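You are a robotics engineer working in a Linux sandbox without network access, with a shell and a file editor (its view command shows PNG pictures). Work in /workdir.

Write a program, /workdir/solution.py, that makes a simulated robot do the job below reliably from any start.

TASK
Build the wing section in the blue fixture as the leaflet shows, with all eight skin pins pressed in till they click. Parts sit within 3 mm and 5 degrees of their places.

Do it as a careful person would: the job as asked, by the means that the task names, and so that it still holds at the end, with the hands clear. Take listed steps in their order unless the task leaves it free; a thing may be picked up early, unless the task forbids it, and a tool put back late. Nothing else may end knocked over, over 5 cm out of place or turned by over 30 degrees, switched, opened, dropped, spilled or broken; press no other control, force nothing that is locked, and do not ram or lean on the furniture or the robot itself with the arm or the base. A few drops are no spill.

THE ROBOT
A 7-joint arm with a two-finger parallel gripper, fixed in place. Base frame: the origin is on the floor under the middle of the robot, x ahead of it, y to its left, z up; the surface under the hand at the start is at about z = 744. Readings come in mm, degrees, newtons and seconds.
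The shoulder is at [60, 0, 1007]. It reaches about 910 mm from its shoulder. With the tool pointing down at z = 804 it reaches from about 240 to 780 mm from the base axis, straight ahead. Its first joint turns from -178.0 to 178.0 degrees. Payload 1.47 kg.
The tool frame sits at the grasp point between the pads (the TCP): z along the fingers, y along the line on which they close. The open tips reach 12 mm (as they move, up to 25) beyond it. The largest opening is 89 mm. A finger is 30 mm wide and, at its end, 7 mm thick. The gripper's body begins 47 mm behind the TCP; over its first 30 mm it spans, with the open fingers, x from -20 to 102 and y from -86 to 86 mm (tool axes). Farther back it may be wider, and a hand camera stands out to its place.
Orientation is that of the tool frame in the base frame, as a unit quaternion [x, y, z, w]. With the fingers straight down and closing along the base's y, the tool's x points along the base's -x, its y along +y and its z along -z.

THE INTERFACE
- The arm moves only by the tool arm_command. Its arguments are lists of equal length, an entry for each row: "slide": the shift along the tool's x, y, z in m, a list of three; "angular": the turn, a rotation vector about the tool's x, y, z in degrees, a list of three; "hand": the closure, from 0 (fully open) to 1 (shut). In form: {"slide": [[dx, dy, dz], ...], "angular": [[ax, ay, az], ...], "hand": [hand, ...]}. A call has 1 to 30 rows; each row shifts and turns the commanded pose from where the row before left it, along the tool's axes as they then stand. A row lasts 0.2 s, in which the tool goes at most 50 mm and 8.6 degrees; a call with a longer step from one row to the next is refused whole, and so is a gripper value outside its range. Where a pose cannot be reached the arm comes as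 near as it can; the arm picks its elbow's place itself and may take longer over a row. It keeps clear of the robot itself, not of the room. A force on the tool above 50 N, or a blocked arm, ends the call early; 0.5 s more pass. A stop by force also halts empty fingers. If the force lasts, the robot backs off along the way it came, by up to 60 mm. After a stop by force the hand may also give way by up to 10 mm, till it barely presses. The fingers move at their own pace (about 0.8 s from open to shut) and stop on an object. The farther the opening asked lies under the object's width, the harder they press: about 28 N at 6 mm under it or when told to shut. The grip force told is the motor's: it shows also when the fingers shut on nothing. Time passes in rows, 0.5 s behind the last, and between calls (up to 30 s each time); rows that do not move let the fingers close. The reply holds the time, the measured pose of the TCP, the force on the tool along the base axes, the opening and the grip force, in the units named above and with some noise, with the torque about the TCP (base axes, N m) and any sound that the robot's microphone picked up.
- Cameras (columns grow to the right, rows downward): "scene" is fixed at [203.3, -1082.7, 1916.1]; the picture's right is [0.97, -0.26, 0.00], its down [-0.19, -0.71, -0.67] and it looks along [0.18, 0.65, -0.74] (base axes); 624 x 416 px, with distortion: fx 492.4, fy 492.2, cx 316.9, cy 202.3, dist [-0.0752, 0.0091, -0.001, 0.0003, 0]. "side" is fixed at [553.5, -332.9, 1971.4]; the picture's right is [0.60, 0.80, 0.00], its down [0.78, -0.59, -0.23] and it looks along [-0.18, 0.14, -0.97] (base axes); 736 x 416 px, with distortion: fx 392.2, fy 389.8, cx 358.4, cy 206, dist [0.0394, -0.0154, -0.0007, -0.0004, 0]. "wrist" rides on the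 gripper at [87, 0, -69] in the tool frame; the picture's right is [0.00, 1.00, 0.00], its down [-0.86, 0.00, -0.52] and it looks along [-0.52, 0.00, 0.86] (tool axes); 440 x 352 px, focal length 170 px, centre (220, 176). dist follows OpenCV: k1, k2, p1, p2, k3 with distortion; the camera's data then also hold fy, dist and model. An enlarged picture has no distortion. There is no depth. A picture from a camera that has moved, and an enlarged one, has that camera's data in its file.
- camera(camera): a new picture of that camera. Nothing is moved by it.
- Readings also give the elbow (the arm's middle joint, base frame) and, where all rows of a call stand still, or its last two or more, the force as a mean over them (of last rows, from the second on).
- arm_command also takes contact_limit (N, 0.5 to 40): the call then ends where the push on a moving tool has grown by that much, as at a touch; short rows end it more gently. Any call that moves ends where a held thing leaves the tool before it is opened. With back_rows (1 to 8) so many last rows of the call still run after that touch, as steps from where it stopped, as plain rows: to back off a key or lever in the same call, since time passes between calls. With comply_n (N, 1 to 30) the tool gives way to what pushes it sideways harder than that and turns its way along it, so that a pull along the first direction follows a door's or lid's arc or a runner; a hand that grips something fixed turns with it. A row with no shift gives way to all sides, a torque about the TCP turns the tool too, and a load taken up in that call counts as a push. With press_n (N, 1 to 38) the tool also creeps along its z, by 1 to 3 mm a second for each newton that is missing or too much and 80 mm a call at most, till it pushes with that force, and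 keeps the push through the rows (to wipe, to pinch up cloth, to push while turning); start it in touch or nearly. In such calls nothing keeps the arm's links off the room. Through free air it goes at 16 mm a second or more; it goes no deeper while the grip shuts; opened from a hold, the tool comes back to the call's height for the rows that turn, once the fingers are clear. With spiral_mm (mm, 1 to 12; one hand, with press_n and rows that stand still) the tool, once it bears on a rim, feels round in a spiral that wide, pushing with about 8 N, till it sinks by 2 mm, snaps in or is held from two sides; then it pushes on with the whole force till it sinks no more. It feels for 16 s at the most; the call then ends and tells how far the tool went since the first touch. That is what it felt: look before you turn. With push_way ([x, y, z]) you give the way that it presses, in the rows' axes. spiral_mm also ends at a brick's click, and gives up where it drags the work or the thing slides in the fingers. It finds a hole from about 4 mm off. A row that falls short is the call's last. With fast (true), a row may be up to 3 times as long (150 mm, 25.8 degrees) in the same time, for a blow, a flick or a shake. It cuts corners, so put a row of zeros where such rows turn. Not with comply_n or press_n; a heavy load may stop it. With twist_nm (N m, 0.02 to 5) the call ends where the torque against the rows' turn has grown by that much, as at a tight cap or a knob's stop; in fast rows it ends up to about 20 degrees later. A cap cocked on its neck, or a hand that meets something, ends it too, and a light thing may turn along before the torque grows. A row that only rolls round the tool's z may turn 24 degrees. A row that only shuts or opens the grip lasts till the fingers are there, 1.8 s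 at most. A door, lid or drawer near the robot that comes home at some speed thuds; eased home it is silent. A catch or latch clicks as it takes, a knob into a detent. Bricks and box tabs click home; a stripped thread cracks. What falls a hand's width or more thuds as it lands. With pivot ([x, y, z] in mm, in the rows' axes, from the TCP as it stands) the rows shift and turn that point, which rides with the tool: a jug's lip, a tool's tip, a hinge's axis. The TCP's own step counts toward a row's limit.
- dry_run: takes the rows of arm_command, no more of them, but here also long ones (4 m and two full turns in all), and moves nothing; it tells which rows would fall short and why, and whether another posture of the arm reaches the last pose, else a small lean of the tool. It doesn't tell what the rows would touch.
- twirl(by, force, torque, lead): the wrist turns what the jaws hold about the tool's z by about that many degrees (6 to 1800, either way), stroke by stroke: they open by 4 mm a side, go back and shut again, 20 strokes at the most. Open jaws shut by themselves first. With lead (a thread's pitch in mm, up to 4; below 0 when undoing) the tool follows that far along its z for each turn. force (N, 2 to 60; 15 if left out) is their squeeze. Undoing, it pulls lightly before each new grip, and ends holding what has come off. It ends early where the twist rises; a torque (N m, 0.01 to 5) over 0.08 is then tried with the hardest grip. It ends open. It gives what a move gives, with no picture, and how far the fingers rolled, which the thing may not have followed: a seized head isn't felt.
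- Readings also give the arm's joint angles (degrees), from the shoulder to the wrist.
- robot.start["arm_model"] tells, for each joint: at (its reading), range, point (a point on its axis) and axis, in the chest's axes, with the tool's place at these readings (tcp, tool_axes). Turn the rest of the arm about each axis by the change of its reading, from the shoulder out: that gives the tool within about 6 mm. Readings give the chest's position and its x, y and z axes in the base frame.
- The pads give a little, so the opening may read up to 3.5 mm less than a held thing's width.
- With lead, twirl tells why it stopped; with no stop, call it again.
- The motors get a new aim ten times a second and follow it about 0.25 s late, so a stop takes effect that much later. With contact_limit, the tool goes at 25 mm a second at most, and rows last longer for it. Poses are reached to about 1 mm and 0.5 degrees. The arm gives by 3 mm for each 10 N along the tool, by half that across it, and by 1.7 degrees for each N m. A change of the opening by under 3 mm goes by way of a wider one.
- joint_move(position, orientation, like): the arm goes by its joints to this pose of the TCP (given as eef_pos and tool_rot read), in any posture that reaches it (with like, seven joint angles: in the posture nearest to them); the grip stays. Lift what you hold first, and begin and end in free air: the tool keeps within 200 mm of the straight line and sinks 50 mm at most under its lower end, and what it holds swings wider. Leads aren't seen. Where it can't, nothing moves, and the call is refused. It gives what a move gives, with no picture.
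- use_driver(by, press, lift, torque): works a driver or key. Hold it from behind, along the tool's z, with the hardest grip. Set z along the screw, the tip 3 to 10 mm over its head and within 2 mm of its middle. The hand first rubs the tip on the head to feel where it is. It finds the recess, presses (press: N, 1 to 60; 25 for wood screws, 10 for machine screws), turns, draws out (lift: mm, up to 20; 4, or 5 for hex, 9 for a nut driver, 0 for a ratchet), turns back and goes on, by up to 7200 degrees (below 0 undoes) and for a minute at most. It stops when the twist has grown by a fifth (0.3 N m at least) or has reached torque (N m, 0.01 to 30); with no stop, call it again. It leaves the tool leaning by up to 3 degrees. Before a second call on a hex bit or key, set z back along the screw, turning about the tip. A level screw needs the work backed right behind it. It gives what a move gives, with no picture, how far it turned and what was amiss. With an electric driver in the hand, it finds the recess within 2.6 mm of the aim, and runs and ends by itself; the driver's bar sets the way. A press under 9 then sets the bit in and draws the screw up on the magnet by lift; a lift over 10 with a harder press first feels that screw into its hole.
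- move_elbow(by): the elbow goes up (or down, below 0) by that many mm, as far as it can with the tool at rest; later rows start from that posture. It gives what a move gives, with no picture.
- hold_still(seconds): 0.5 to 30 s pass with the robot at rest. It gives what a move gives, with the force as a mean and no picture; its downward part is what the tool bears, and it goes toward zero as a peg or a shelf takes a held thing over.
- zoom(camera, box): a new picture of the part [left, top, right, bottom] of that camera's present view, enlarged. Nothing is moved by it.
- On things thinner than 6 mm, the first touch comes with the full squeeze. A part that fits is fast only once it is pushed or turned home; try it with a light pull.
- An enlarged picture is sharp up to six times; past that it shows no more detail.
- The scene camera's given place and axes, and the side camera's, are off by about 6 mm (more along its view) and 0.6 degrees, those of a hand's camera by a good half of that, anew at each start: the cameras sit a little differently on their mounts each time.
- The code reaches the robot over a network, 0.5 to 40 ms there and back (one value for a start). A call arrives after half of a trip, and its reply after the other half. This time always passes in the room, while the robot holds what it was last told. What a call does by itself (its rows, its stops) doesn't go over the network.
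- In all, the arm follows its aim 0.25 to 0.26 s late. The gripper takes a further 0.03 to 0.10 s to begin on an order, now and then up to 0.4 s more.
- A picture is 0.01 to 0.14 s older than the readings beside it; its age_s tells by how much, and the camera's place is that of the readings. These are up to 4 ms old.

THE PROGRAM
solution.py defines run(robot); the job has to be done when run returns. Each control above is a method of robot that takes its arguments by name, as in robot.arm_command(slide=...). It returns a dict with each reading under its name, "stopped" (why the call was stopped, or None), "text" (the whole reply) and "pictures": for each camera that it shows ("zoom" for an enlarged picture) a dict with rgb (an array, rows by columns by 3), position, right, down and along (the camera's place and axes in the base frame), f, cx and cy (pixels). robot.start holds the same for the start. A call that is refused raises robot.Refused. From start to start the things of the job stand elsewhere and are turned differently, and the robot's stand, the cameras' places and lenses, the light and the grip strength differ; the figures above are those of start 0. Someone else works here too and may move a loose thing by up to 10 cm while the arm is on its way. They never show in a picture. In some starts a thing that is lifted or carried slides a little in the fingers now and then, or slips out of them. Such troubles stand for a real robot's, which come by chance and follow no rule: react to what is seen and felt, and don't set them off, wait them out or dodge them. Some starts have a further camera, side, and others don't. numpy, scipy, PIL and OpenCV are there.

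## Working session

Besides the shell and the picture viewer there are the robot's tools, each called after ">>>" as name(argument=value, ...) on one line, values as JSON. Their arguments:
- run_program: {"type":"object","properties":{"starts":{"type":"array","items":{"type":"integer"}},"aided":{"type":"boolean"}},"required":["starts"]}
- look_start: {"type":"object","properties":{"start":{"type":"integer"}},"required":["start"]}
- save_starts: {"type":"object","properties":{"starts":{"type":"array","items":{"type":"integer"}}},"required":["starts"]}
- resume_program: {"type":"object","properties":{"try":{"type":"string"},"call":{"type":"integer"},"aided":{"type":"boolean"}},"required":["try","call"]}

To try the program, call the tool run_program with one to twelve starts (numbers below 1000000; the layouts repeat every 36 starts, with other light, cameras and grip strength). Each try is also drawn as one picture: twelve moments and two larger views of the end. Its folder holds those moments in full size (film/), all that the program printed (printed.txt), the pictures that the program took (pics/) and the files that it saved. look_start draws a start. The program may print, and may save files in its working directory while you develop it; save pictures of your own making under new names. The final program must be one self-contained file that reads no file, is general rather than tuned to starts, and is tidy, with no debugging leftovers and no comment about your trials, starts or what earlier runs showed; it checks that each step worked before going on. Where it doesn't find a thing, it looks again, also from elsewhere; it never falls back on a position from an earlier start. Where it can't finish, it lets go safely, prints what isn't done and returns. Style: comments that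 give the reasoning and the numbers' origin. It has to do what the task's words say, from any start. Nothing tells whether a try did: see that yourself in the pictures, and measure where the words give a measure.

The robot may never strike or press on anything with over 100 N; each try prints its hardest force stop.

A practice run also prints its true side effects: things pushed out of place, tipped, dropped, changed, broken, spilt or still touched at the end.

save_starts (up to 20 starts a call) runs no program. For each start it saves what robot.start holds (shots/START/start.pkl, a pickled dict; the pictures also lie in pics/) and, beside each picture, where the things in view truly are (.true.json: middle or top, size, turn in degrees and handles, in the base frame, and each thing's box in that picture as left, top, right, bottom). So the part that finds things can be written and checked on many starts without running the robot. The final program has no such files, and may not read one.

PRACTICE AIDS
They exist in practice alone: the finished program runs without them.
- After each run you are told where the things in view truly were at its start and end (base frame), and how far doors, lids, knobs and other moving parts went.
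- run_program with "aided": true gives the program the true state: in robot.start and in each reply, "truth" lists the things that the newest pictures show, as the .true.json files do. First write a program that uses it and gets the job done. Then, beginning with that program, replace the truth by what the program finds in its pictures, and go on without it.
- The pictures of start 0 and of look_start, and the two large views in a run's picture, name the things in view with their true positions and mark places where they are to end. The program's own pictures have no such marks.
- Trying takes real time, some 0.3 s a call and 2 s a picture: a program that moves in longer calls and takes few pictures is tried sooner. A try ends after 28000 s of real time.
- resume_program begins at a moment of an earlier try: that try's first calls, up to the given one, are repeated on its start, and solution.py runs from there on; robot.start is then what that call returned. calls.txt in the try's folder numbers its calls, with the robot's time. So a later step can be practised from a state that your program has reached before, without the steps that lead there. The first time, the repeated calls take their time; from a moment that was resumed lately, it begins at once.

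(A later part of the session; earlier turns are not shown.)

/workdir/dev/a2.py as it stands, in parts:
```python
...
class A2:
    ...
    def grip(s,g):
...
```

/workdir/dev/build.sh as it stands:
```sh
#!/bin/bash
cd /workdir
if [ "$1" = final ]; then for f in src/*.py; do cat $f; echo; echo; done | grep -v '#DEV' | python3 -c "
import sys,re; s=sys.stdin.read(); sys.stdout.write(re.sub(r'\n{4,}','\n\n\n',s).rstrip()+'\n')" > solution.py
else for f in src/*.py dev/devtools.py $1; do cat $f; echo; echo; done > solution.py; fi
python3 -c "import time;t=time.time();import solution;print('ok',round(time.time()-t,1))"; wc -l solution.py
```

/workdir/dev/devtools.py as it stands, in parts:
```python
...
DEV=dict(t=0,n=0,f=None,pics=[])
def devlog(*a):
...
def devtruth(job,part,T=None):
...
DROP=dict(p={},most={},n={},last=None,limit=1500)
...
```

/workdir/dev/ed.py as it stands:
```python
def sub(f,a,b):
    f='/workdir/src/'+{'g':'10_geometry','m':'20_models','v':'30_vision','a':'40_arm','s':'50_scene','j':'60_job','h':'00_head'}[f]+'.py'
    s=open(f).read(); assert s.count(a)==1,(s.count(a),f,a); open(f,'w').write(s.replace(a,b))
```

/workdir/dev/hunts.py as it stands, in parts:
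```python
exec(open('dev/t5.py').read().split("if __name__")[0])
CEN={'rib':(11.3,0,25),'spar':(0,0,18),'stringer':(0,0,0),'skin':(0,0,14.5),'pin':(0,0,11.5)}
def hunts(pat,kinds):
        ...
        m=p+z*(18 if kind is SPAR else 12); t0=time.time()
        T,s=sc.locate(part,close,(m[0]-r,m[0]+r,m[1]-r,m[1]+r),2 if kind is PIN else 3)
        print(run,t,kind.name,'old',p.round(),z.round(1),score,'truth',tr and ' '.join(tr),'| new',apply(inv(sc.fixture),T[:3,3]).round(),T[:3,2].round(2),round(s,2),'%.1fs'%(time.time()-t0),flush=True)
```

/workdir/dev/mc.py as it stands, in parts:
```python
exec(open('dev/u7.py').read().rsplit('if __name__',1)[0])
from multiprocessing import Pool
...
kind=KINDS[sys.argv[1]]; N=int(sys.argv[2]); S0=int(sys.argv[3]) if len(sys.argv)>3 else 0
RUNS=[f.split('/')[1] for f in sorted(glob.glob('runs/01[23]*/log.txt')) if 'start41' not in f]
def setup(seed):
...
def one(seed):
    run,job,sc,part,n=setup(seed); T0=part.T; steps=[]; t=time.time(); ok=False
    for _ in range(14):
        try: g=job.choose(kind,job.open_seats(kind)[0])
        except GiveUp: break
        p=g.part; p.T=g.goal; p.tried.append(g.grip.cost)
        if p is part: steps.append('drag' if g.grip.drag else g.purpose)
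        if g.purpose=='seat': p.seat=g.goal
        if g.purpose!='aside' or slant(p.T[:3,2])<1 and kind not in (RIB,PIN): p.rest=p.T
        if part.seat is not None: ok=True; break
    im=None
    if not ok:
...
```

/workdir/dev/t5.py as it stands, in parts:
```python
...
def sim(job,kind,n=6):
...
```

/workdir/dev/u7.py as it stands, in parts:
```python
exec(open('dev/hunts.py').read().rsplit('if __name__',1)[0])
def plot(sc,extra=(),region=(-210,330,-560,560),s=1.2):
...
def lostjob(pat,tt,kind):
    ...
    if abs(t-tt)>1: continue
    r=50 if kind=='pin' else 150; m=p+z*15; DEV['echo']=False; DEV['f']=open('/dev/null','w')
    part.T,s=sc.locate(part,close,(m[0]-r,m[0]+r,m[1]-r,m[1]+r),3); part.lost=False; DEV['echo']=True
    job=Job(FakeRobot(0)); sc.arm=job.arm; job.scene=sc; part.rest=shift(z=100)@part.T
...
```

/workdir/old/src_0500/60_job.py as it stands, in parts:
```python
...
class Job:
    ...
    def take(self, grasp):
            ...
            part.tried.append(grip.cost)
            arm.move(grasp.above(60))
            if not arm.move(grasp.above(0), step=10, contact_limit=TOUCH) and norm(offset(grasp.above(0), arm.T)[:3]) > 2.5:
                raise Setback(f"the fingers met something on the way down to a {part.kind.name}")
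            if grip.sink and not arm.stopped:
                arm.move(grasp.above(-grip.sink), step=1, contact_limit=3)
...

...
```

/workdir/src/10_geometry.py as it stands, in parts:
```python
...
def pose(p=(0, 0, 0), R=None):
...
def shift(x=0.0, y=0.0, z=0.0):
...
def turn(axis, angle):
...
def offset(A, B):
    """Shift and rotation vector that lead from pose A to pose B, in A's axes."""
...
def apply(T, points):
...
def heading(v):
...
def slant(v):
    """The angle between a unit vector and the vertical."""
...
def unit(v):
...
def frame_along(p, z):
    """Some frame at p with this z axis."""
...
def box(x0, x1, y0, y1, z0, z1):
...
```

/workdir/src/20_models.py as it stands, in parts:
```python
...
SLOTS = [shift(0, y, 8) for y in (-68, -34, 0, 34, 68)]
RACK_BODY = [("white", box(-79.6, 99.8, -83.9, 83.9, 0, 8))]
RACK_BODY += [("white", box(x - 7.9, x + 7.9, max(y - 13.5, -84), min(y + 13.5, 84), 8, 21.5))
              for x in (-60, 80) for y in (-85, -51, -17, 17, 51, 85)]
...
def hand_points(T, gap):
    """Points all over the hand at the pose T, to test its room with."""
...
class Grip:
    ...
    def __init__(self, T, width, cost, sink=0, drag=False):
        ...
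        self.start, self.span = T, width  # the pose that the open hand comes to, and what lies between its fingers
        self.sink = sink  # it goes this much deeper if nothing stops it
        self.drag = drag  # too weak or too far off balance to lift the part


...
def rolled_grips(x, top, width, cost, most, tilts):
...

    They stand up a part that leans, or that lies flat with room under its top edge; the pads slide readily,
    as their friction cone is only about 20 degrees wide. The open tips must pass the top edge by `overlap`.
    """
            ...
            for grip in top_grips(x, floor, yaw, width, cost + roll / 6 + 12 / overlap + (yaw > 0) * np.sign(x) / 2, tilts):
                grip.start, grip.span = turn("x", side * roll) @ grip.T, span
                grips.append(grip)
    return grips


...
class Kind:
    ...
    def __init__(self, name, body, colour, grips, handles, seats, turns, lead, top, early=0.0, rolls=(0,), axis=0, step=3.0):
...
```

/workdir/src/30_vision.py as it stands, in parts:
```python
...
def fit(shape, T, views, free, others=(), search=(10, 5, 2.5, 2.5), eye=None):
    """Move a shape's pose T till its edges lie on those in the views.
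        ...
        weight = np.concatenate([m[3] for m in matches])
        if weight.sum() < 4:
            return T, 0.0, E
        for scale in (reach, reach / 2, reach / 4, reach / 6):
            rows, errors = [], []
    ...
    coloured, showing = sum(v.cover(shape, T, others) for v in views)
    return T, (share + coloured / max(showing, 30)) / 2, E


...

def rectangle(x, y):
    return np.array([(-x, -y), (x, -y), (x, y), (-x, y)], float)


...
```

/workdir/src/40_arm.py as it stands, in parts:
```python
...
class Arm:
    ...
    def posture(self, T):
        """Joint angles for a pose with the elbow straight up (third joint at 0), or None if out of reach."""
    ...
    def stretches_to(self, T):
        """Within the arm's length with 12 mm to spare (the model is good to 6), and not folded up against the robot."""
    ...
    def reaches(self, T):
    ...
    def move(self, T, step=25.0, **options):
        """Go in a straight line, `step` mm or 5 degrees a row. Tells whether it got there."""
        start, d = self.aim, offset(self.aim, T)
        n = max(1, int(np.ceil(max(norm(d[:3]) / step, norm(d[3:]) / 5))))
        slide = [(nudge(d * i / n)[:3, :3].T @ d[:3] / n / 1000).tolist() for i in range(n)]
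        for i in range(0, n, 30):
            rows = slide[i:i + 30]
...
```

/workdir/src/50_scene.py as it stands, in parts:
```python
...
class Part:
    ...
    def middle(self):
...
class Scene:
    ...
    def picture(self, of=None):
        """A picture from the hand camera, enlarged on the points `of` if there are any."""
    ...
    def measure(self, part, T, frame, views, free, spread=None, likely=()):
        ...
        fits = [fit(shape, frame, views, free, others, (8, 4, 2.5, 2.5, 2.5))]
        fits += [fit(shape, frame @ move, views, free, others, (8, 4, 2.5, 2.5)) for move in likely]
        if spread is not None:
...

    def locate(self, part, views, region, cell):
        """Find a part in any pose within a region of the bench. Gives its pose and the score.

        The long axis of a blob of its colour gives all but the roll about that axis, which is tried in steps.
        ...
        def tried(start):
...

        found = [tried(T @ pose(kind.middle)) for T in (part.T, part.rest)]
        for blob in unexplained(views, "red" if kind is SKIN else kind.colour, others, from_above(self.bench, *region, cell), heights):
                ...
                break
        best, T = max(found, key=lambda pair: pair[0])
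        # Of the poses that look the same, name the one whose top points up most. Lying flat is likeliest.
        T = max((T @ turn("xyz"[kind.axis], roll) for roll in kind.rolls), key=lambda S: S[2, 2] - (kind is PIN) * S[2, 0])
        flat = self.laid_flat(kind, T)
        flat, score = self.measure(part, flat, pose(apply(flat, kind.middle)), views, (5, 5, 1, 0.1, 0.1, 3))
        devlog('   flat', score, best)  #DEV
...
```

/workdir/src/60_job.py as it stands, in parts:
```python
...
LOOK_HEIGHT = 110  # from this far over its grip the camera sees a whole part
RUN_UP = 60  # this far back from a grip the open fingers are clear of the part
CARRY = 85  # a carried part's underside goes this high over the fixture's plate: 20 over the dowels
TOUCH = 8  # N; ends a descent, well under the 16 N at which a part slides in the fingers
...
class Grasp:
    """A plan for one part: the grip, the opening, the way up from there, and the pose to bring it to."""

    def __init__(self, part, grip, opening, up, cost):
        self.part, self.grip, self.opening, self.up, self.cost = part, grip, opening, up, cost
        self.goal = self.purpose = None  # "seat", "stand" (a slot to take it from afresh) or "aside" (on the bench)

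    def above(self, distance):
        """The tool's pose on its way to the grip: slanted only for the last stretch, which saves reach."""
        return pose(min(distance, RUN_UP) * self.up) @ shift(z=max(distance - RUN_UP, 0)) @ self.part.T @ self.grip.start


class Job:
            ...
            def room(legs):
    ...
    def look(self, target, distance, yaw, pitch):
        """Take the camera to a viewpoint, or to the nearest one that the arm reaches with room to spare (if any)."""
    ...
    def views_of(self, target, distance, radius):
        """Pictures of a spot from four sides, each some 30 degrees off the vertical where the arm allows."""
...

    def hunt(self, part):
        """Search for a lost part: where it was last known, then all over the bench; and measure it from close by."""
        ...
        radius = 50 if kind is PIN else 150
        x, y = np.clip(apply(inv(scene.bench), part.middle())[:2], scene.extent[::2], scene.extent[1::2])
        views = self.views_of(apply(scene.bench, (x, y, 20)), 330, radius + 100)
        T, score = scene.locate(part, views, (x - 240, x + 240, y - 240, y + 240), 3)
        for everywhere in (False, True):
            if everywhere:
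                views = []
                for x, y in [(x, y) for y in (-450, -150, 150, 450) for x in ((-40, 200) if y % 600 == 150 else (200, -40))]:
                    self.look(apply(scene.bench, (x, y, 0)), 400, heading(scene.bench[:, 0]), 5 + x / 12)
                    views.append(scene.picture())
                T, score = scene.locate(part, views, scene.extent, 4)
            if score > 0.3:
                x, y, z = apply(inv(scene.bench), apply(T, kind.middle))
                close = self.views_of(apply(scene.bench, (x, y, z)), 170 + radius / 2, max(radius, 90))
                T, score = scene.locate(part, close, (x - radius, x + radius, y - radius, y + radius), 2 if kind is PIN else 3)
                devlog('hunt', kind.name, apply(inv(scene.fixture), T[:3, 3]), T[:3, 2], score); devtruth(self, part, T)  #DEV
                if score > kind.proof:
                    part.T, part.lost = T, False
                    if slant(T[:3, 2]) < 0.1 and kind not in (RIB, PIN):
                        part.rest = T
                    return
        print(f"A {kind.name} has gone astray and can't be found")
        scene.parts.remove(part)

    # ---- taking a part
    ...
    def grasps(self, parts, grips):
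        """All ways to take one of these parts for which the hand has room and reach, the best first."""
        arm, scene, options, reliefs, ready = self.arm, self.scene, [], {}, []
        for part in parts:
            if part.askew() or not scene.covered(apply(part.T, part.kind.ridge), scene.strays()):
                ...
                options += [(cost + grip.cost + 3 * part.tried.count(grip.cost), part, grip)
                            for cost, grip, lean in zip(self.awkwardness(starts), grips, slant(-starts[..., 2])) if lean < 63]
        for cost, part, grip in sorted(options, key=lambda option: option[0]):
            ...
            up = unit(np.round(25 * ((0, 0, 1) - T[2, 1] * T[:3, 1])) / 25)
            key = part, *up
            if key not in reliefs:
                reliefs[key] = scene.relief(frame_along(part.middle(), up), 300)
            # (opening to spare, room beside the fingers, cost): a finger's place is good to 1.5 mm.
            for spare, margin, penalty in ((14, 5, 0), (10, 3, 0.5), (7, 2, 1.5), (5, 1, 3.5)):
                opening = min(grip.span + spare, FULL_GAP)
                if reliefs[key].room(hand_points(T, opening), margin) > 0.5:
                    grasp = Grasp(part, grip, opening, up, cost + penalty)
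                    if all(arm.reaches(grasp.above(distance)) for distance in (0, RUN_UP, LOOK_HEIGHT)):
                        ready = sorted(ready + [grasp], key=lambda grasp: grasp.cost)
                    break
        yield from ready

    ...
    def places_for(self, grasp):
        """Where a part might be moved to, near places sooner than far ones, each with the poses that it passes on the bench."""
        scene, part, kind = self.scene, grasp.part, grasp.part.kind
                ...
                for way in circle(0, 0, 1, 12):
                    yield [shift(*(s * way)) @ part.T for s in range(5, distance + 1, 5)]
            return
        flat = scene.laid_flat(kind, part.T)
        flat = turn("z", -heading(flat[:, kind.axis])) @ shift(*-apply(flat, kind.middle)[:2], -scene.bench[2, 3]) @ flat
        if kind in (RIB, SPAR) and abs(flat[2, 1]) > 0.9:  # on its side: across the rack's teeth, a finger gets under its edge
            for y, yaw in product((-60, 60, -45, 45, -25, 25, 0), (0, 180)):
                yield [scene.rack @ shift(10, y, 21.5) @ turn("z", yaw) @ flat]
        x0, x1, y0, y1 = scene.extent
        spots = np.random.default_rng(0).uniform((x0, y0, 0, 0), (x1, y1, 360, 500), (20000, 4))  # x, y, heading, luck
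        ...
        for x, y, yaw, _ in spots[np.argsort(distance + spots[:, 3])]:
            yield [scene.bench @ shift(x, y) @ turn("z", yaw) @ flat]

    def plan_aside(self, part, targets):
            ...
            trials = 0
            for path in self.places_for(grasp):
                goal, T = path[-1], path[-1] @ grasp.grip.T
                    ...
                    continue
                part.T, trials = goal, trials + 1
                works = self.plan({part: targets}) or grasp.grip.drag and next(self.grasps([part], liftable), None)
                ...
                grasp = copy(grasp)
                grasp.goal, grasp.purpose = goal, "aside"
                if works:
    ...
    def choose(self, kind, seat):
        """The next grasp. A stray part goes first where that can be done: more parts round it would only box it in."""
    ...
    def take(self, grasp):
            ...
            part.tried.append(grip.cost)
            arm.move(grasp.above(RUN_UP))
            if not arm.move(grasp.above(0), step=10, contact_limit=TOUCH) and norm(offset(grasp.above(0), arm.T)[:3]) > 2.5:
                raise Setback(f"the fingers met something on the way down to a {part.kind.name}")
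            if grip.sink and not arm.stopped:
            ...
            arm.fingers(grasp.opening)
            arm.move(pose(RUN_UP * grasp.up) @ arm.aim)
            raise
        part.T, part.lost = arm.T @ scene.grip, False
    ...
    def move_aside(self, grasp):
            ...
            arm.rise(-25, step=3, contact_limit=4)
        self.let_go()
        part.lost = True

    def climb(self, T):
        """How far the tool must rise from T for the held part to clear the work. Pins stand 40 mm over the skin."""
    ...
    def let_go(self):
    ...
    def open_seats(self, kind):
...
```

View /workdir/pics/s1.png

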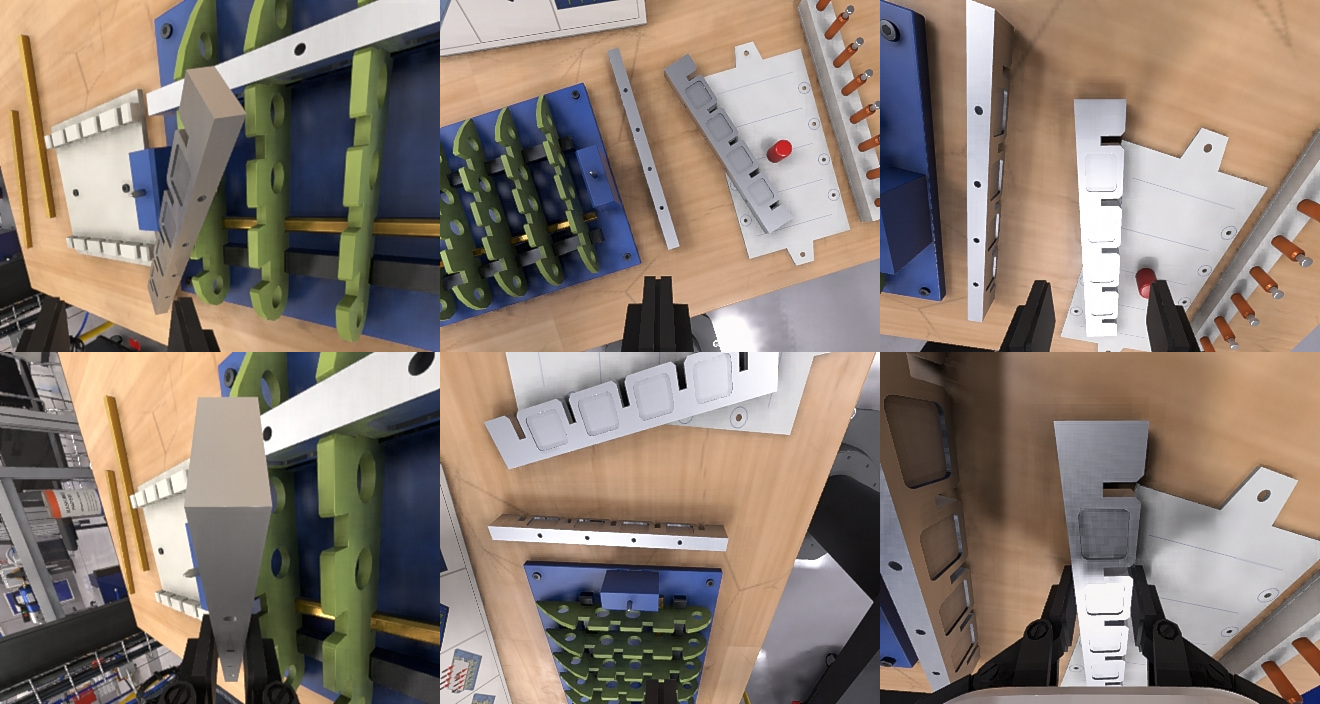

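```bash
cd /workdir; cat > /tmp/e.py <<'E'
exec(open('dev/ed.py').read())
sub('v','''        if weight.sum() < 4:
            return T, 0.0, E
''','''        if weight.sum() < 4:  # a mirroring part may show no outline of its own colour, yet have sharp edges
            continue
''')
sub('v','''    return T, (share + coloured / max(showing, 30)) / 2, E''','''    return T, (share + coloured / max(showing, 30)) / 2 * (weight.sum() >= 4), E''')
sub('s','''        fits += [fit(shape, frame @ move''','''        fits += [fit(shape, frame, views, free, others, (2.5, 2.5, 2.5))] if part.kind is SPAR else []
        fits += [fit(shape, frame @ move''')
sub('s','''    def locate(self, part, views, region, cell):
        """Find a part in any pose within a region of the bench. Gives its pose and the score.
''','''    def locate(self, part, views, region, cell, hints):
        """Find a part in any pose within a region of the bench, or at one of the poses hinted at. Gives its pose and the score.
''')
sub('s','for T in (part.T, part.rest)]','for T in hints]')
sub('s','''        best, T = max(found, key=lambda pair: pair[0])
''','''        best, T = max(found, key=lambda pair: pair[0])
        if kind is SPAR and best < 0.85:  # over white things its ends don't show by their colour
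            found += [tried(T @ shift(along) @ pose(kind.middle)) for along in range(-60, 61, 6)]
            best, T = max(found, key=lambda pair: pair[0])
''')
sub('j','''        x, y = np.clip(apply(inv(scene.bench), part.middle())[:2], scene.extent[::2], scene.extent[1::2])
        views = self.views_of(apply(scene.bench, (x, y, 20)), 330, radius + 100)
        T, score = scene.locate(part, views, (x - 240, x + 240, y - 240, y + 240), 3)
        for everywhere in (False, True):
            if everywhere:
                views = []
                for x, y in [(x, y) for y in (-450, -150, 150, 450) for x in ((-40, 200) if y % 600 == 150 else (200, -40))]:
                    self.look(apply(scene.bench, (x, y, 0)), 400, heading(scene.bench[:, 0]), 5 + x / 12)
                    views.append(scene.picture())
                T, score = scene.locate(part, views, scene.extent, 4)
            if score > 0.3:
                x, y, z = apply(inv(scene.bench), apply(T, kind.middle))
                close = self.views_of(apply(scene.bench, (x, y, z)), 170 + radius / 2, max(radius, 90))
                T, score = scene.locate(part, close, (x - radius, x + radius, y - radius, y + radius), 2 if kind is PIN else 3)
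                devlog('hunt', kind.name, apply(inv(scene.fixture), T[:3, 3]), T[:3, 2], score); devtruth(self, part, T)  #DEV
                if score > kind.proof:
                    part.T, part.lost = T, False
                    if slant(T[:3, 2]) < 0.1 and kind not in (RIB, PIN):
                        part.rest = T
                    return
''','''        for everywhere in (False, True):
            if everywhere:
                T, score = scene.locate(part, self.overview(), scene.extent, 4, [part.T, part.rest])
            else:
                x, y = np.clip(apply(inv(scene.bench), part.middle())[:2], scene.extent[::2], scene.extent[1::2])
                views = self.views_of(apply(scene.bench, (x, y, 20)), 330, radius + 100)
                T, score = scene.locate(part, views, square(x, y, 240), 3, [part.T, part.rest])
            for leeway in (25, np.inf):  # close-ups that were aimed beside it are taken again
                if score < 0.3:
                    break
                aim = apply(T, kind.middle)
                views = self.views_of(aim, 170 + radius / 2, max(radius, 90))
                T, score = scene.locate(part, views, square(*apply(inv(scene.bench), aim)[:2], radius), 2 if kind is PIN else 3, [T])
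                devlog('hunt', kind.name, apply(inv(scene.fixture), T[:3, 3]), T[:3, 2], score); devtruth(self, part, T)  #DEV
                if score > kind.proof and norm(apply(T, kind.middle) - aim) < leeway:
                    part.T, part.lost = T, False
                    if slant(T[:3, 2]) < 0.1 and kind not in (RIB, PIN):
                        part.rest = T
                    return
''')
sub('j','''    def hunt(self, part):''','''    def overview(self):
        """Pictures that together show each place on the bench at least twice."""
        bench, views = self.scene.bench, []
        for x, y in ((-40, -450), (200, -450), (200, -150), (-40, -150), (-40, 150), (200, 150), (200, 450), (-40, 450)):
            self.look(apply(bench, (x, y, 0)), 400, heading(bench[:, 0]), 5 + x / 12)
            views.append(self.scene.picture())
        return views

    def hunt(self, part):''')
sub('v','''def rectangle(x, y):''','''def square(x, y, half):
    return x - half, x + half, y - half, y + half


def rectangle(x, y):''')
# leaning route
sub('j','''        """Where a part might be moved to, near places sooner than far ones, each with the poses that it passes on the bench."""''',
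'''        """Where a part might be moved to, near places first: the poses that it passes on the bench, and how it comes to rest."""''')
sub('j','''                    yield [shift(*(s * way)) @ part.T for s in range(5, distance + 1, 5)]
''','''                    yield [shift(*(s * way)) @ part.T for s in range(5, distance + 1, 5)], shift(*(distance * way)) @ part.T
''')
sub('j','''        if kind in (RIB, SPAR) and abs(flat[2, 1]) > 0.9:  # on its side: across the rack's teeth, a finger gets under its edge
            for y, yaw in product((-60, 60, -45, 45, -25, 25, 0), (0, 180)):
                yield [scene.rack @ shift(10, y, 21.5) @ turn("z", yaw) @ flat]
''','''        if kind is RIB and abs(flat[2, 1]) > 0.9:  # on its side: across the rack's teeth, a finger gets under its edge
            for y, yaw in product((-60, 60, -45, 45, -25, 25, 0), (0, 180)):
                T = scene.rack @ shift(10, y, TEETH_TOP) @ turn("z", yaw) @ flat
                yield [T], T
        if kind is SPAR and abs(flat[2, 1]) > 0.9:
            # Let go with its middle 6 mm beyond the rack's edge, it tips over and leans there at 45 degrees, top up.
            flat = turn("z", 90 - heading(flat[:, 2])) @ flat
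            for x, side in product((10, 40, -20), (0, 180)):
                edge = scene.rack @ shift(x) @ turn("z", side) @ shift(0, -84, TEETH_TOP)
                yield [edge @ shift(0, -6) @ flat], edge @ turn("x", 45) @ shift(0, -12.4) @ flat
''')
sub('j','''            yield [scene.bench @ shift(x, y) @ turn("z", yaw) @ flat]
''','''            T = scene.bench @ shift(x, y) @ turn("z", yaw) @ flat
            yield [T], T
''')
sub('j','''            for path in self.places_for(grasp):''','''            for path, outcome in self.places_for(grasp):''')
sub('j','''                part.T, trials = goal, trials + 1''','''                part.T, trials = outcome, trials + 1''')
sub('j','''                grasp.goal, grasp.purpose = goal, "aside"''','''                grasp.goal, grasp.outcome, grasp.purpose = goal, outcome, "aside"''')
sub('j','''(on the bench)
''','''(on the bench)
        self.outcome = None  # how a part that is put aside will come to rest
''')
sub('j','''        self.let_go()
        part.lost = True

    def climb''','''        self.let_go()
        part.T, part.lost = grasp.outcome, True

    def climb''')
sub('m','''RACK_BODY = [("white", box(-79.6''','''TEETH_TOP = 21.5
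RACK_BODY = [("white", box(-79.6''')
sub('m','''min(y + 13.5, 84), 8, 21.5))''','''min(y + 13.5, 84), 8, TEETH_TOP))''')
sub('m','''        self.sink = sink  #''','''        self.steepest = 63  # how far from the vertical the hand may lean
        self.sink = sink  #''')
sub('m','''                grip.start, grip.span = turn("x", side * roll) @ grip.T, span
''','''                grip.start, grip.span = turn("x", side * roll) @ grip.T, span
                grip.steepest = 63 if roll < 25 else 40  # a part that lies flatter is pushed away instead
''')
sub('m','''    They stand up a part that leans, or that lies flat with room under its top edge; the pads slide readily,
    as their friction cone is only about 20 degrees wide. The open tips must pass the top edge by `overlap`.''',
'''    They stand up a part that leans; the pads slide readily, as their friction cone is only about 20 degrees wide.
    The open tips must pass the top edge by `overlap`.''')
sub('j','slant(-starts[..., 2])) if lean < 63]','slant(-starts[..., 2])) if lean < grip.steepest]')
s=open('dev/t5.py').read().replace("p.T=g.goal; p.tried","p.T=g.outcome if g.purpose=='aside' else g.goal; p.tried"); open('dev/t5.py','w').write(s)
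s=open('dev/mc.py').read().replace("p.T=g.goal; p.tried","p.T=g.outcome if g.purpose=='aside' else g.goal; p.tried"); open('dev/mc.py','w').write(s)
s=open('dev/hunts.py').read().replace("2 if kind is PIN else 3)","2 if kind is PIN else 3,[part.T])"); open('dev/hunts.py','w').write(s)
s=open('dev/u7.py').read().replace("m[1]+r),3)","m[1]+r),3,[part.T])"); open('dev/u7.py','w').write(s)
E
python3 /tmp/e.py; export OMP_NUM_THREADS=1 OPENBLAS_NUM_THREADS=1; cat > /tmp/a.py <<'E'
exec(open('dev/u7.py').read().rsplit('if __name__',1)[0])
for pat,t in (('015_start144',293.2),('015_start147',354.6),('014_start121',226.1),('014_start114',234.9)):
    job,sc,part,close=lostjob(pat,t,'spar'); print(pat)
    g=job.choose(SPAR,job.open_seats(SPAR)[0]); 
    if g.outcome is not None: print(apply(inv(sc.fixture),g.outcome[:3,3]),inv(sc.fixture)[:3,:3]@g.outcome[:3,2])
    sim(job,SPAR)
E
(python3 /tmp/a.py > /tmp/h1.txt & python3 dev/hunts.py 015_start149 spar > /tmp/h2.txt; wait); cut -c1-200 /tmp/h1.txt /tmp/h2.txt
```

```text
015_start144
[ -0.32 374.39  -5.86] [ 0.   -0.71  0.71]
 0.8 ASIDE spar 199. -31. -5  grip -0. -18. 18  z 0. 1. 0  w 36 roll 0 slant 0 open 46 cost 0.88 carry -0. 371. 17  
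 0.6 plan spar -0. 374. -6  grip -24. -0. 42  z 0. 0. -1  w 14 roll 22 slant 23 open 54 cost 7.44
 0.6 plan spar 16. -172. -12  grip -36. -0. 44  z 0. 0. -1  w 14 roll 0 slant 0 open 28 cost 1.87
done
015_start147
[ -0.02 374.54  -5.78] [ 0.   -0.71  0.71]
 1.6 ASIDE spar 30. -178. -5  grip 24. 18. 18  z 0. -1. 0  w 36 roll 0 slant 0 open 46 cost 1.68 carry -0. 372. 17  
 2.3 plan spar -0. 375. -6  grip 24. 0. 42  z 0. -0. -1  w 14 roll 22 slant 23 open 54 cost 7.98
done
014_start121
 1.0 plan spar 60. -179. -12  grip -24. -0. 35  z 0. 0. -1  w 14 roll 0 slant 0 open 24 cost 1.66
GIVEUP 1
014_start114
[ -0.35 374.28  -5.13] [ 0.   -0.71  0.71]
 0.9 ASIDE spar -47. -205. -5  grip 0. 18. 18  z 0. -1. 0  w 36 roll 0 slant 0 open 50 cost 0.20 carry -0. 371. 17  
 0.6 plan spar -0. 374. -5  grip 24. 0. 42  z 0. -0. -1  w 14 roll 22 slant 23 open 54 cost 7.97
 0.2 plan spar 157. -102. -12  grip -24. -0. 35  z 0. 0. -1  w 14 roll 0 slant 0 open 24 cost 1.29
done
015_start149 238.0 spar old [  -3. -282.    8.] [ 0.2 -1.   0. ] 0.59 truth 0.31 11.15 1.19 -164.00 90 | new [  -4. -282.    4.] [ 0.26 -0.97  0.02] 0.62 10.7s
015_start149 306.5 spar old [  34. -311.   -2.] [-0.3  1.  -0. ] 0.68 truth -30.03 0.46 0.44 -164.00 90 | new [   6. -319.   -2.] [-0.27  0.96 -0.02] 0.87 15.9s
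015_start149 367.4 spar old [  34. -310.   -2.] [-0.3  1.  -0. ] 0.65 truth -29.44 0.97 -0.51 -164.00 90 | new [   6. -318.   -2.] [-0.27  0.96 -0.  ] 0.87 22.5s
015_start149 428.7 spar old [  35. -310.   -2.] [-0.3  1.  -0. ] 0.63 truth -29.64 0.44 -0.46 -164.00 90 | new [   6. -318.   -2.] [-0.27  0.96 -0.  ] 0.85 16.2s
015_start149 491.2 spar old [  -4. -282.   -2.] [ 0.3 -1.  -0. ] 0.75 truth -0.17 0.92 0.23 -164.00 90 | new [  -4. -282.   -2.] [ 0.28 -0.96  0.  ] 0.75 16.1s
```

```bash
cd /workdir; export OMP_NUM_THREADS=1 OPENBLAS_NUM_THREADS=1; cat > /tmp/a.py <<'E'
exec(open('dev/u7.py').read().rsplit('if __name__',1)[0])
job,sc,part,close=lostjob('014_start121',226.1,'spar'); arm=job.arm
print([(g.grip.T[:3,3].round(),g.grip.drag) for g in job.grasps([part],SPAR.handles)])
for g in SPAR.handles[:60]:
    T=part.T@g.start
    if slant(-T[:3,2])<63 and arm.reaches(T):
        up = unit(np.round(25 * ((0, 0, 1) - T[2, 1] * T[:3, 1])) / 25); G=Grasp(part,g,40,up,0)
        print(g.T[:3,3].round(),[(arm.stretches_to(G.above(d)),arm.reaches(G.above(d))) for d in (0,20,40,60,110)], arm.posture(T).round())
E
python3 /tmp/a.py
```

```text
[]
[-10.  23.  18.] [(np.True_, True), (np.True_, True), (np.False_, np.False_), (np.False_, np.False_), (np.False_, np.False_)] [ -4.  58.   0.  60.  23.  91. -75.]
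[-10.  23.  18.] [(np.True_, True), (np.True_, True), (np.False_, np.False_), (np.False_, np.False_), (np.False_, np.False_)] [ -4.  58.   0.  60.  23.  91. 105.]
[14. 23. 18.] [(np.True_, True), (np.True_, True), (np.False_, np.False_), (np.False_, np.False_), (np.False_, np.False_)] [ -3.  59.   0.  58.  24.  91. -73.]
[14. 23. 18.] [(np.True_, True), (np.True_, True), (np.False_, np.False_), (np.False_, np.False_), (np.False_, np.False_)] [ -3.  59.   0.  58.  24.  91. 107.]
[-34.  23.  18.] [(np.True_, True), (np.True_, True), (np.True_, True), (np.False_, np.False_), (np.False_, np.False_)] [ -6.  56.   0.  62.  22.  91. -77.]
[-34.  23.  18.] [(np.True_, True), (np.True_, True), (np.True_, True), (np.False_, np.False_), (np.False_, np.False_)] [ -6.  56.   0.  62.  22.  91. 103.]
[38. 23. 18.] [(np.True_, True), (np.True_, True), (np.False_, np.False_), (np.False_, np.False_), (np.False_, np.False_)] [ -1.  61.   0.  55.  25.  91. -71.]
[38. 23. 18.] [(np.True_, True), (np.True_, True), (np.False_, np.False_), (np.False_, np.False_), (np.False_, np.False_)] [ -1.  61.   0.  55.  25.  91. 109.]
[-58.  23.  18.] [(np.True_, True), (np.True_, True), (np.True_, True), (np.False_, np.False_), (np.False_, np.False_)] [ -8.  55.   0.  63.  21.  92. -78.]
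[-58.  23.  18.] [(np.True_, True), (np.True_, True), (np.True_, True), (np.False_, np.False_), (np.False_, np.False_)] [ -8.  55.   0.  63.  21.  92. 102.]
```

```bash
cd /workdir; cat > /tmp/e.py <<'E'
exec(open('dev/ed.py').read())
sub('j','''RUN_UP = 60  # this far back from a grip the open fingers are clear of the part
''','')
sub('j','''    def __init__(self, part, grip, opening, up, cost):
        self.part, self.grip, self.opening, self.up, self.cost = part, grip, opening, up, cost
''','''    def __init__(self, part, grip, opening, up, run_up, cost):
        self.part, self.grip, self.opening, self.up, self.run_up, self.cost = part, grip, opening, up, run_up, cost
''')
sub('j','''        """The tool's pose on its way to the grip: slanted only for the last stretch, which saves reach."""
        return pose(min(distance, RUN_UP) * self.up) @ shift(z=max(distance - RUN_UP, 0)) @ self.part.T @ self.grip.start
''','''        """The tool's pose on its way to the grip. It comes straight down but for the run-up, which saves reach."""
        slanted = min(distance, self.run_up)
        return pose(slanted * self.up) @ shift(z=distance - slanted) @ self.part.T @ self.grip.start
''')
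sub('j','''        arm, scene, options, reliefs, ready = self.arm, self.scene, [], {}, []
''','''        arm, scene, options, ready = self.arm, self.scene, [], []

        @lru_cache(maxsize=None)
        def relief(part, *up):
            return scene.relief(frame_along(part.middle(), np.array(up)), 300)

''')
sub('j','''            key = part, *up
            if key not in reliefs:
                reliefs[key] = scene.relief(frame_along(part.middle(), up), 300)
''','')
sub('j','''                if reliefs[key].room(hand_points(T, opening), margin) > 0.5:
                    grasp = Grasp(part, grip, opening, up, cost + penalty)
                    if all(arm.reaches(grasp.above(distance)) for distance in (0, RUN_UP, LOOK_HEIGHT)):
                        ready = sorted(ready + [grasp], key=lambda grasp: grasp.cost)
                    break
''','''                if relief(part, *up).room(hand_points(T, opening), margin) > 0.5:
                    for run_up in (60, 40, 20):
                        grasp = Grasp(part, grip, opening, up, run_up, cost + penalty)
                        if (all(arm.reaches(grasp.above(distance)) for distance in (LOOK_HEIGHT, run_up, 0))
                                and relief(part, 0, 0, 1).room(hand_points(grasp.above(run_up), opening), margin) > 0.5):
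                            ready = sorted(ready + [grasp], key=lambda grasp: grasp.cost)
                            break
                    break
''')
sub('j','''            arm.move(grasp.above(RUN_UP))
            if not arm.move(grasp.above(0), step=10, contact_limit=TOUCH) and norm(offset(grasp.above(0), arm.T)[:3]) > 2.5:
''','''            arm.move(grasp.above(60))
            free = all(arm.move(grasp.above(distance), step=10, contact_limit=TOUCH) for distance in (grasp.run_up, 0))
            if not free and norm(offset(grasp.above(0), arm.T)[:3]) > 2.5:
''')
sub('j','''            arm.move(pose(RUN_UP * grasp.up) @ arm.aim)
''','''            for distance in (grasp.run_up, LOOK_HEIGHT):
                if grasp.above(distance)[2, 3] > arm.aim[2, 3]:
                    arm.move(grasp.above(distance))
''')
sub('a','''        start, d = self.aim, offset(self.aim, T)
''','''        start, d = self.aim, offset(self.aim, T)
        if norm(d) < 0.01:
            return True
''')
E
python3 /tmp/e.py; export OMP_NUM_THREADS=1 OPENBLAS_NUM_THREADS=1; cat > /tmp/a.py <<'E'
exec(open('dev/u7.py').read().rsplit('if __name__',1)[0])
for pat,t in (('014_start121',226.1),):
    job,sc,part,close=lostjob(pat,t,'spar'); print(pat)
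    sim(job,SPAR)
E
python3 /tmp/a.py; sed -i "s/runs\/01\[23\]\*/runs\/01[2345]*/" dev/mc.py; timeout 560 python3 dev/mc.py spar 80
```

```text
014_start121
 1.2 ASIDE spar 114. -37. 32  grip -10. 23. 18  z 0.4 -0.9 0. w 36 roll 0 slant 36 open 50 cost 4.81 carry -0. 371. 17  
 0.6 plan spar -0. 374. -6  grip -24. -0. 42  z 0. 0. -1  w 14 roll 22 slant 23 open 54 cost 7.92
 0.2 plan spar 60. -179. -12  grip 24. 0. 44  z 0. -0. -1  w 14 roll 0 slant 0 open 28 cost 1.36
done
Counter({'aside seat': 57, 'seat': 19, 'drag aside seat': 4}) time [2. 4. 9.]
```

```bash
cd /workdir; cat > dev/x_mix.py <<'E'
DROP.update(p=dict(spar=0.7,pin=0.3), most=dict(pin=3), roll=('spar',), limit=2200)
E
dev/build.sh dev/x_mix.py
```

```text
ok 0.8
1847 solution.py
```

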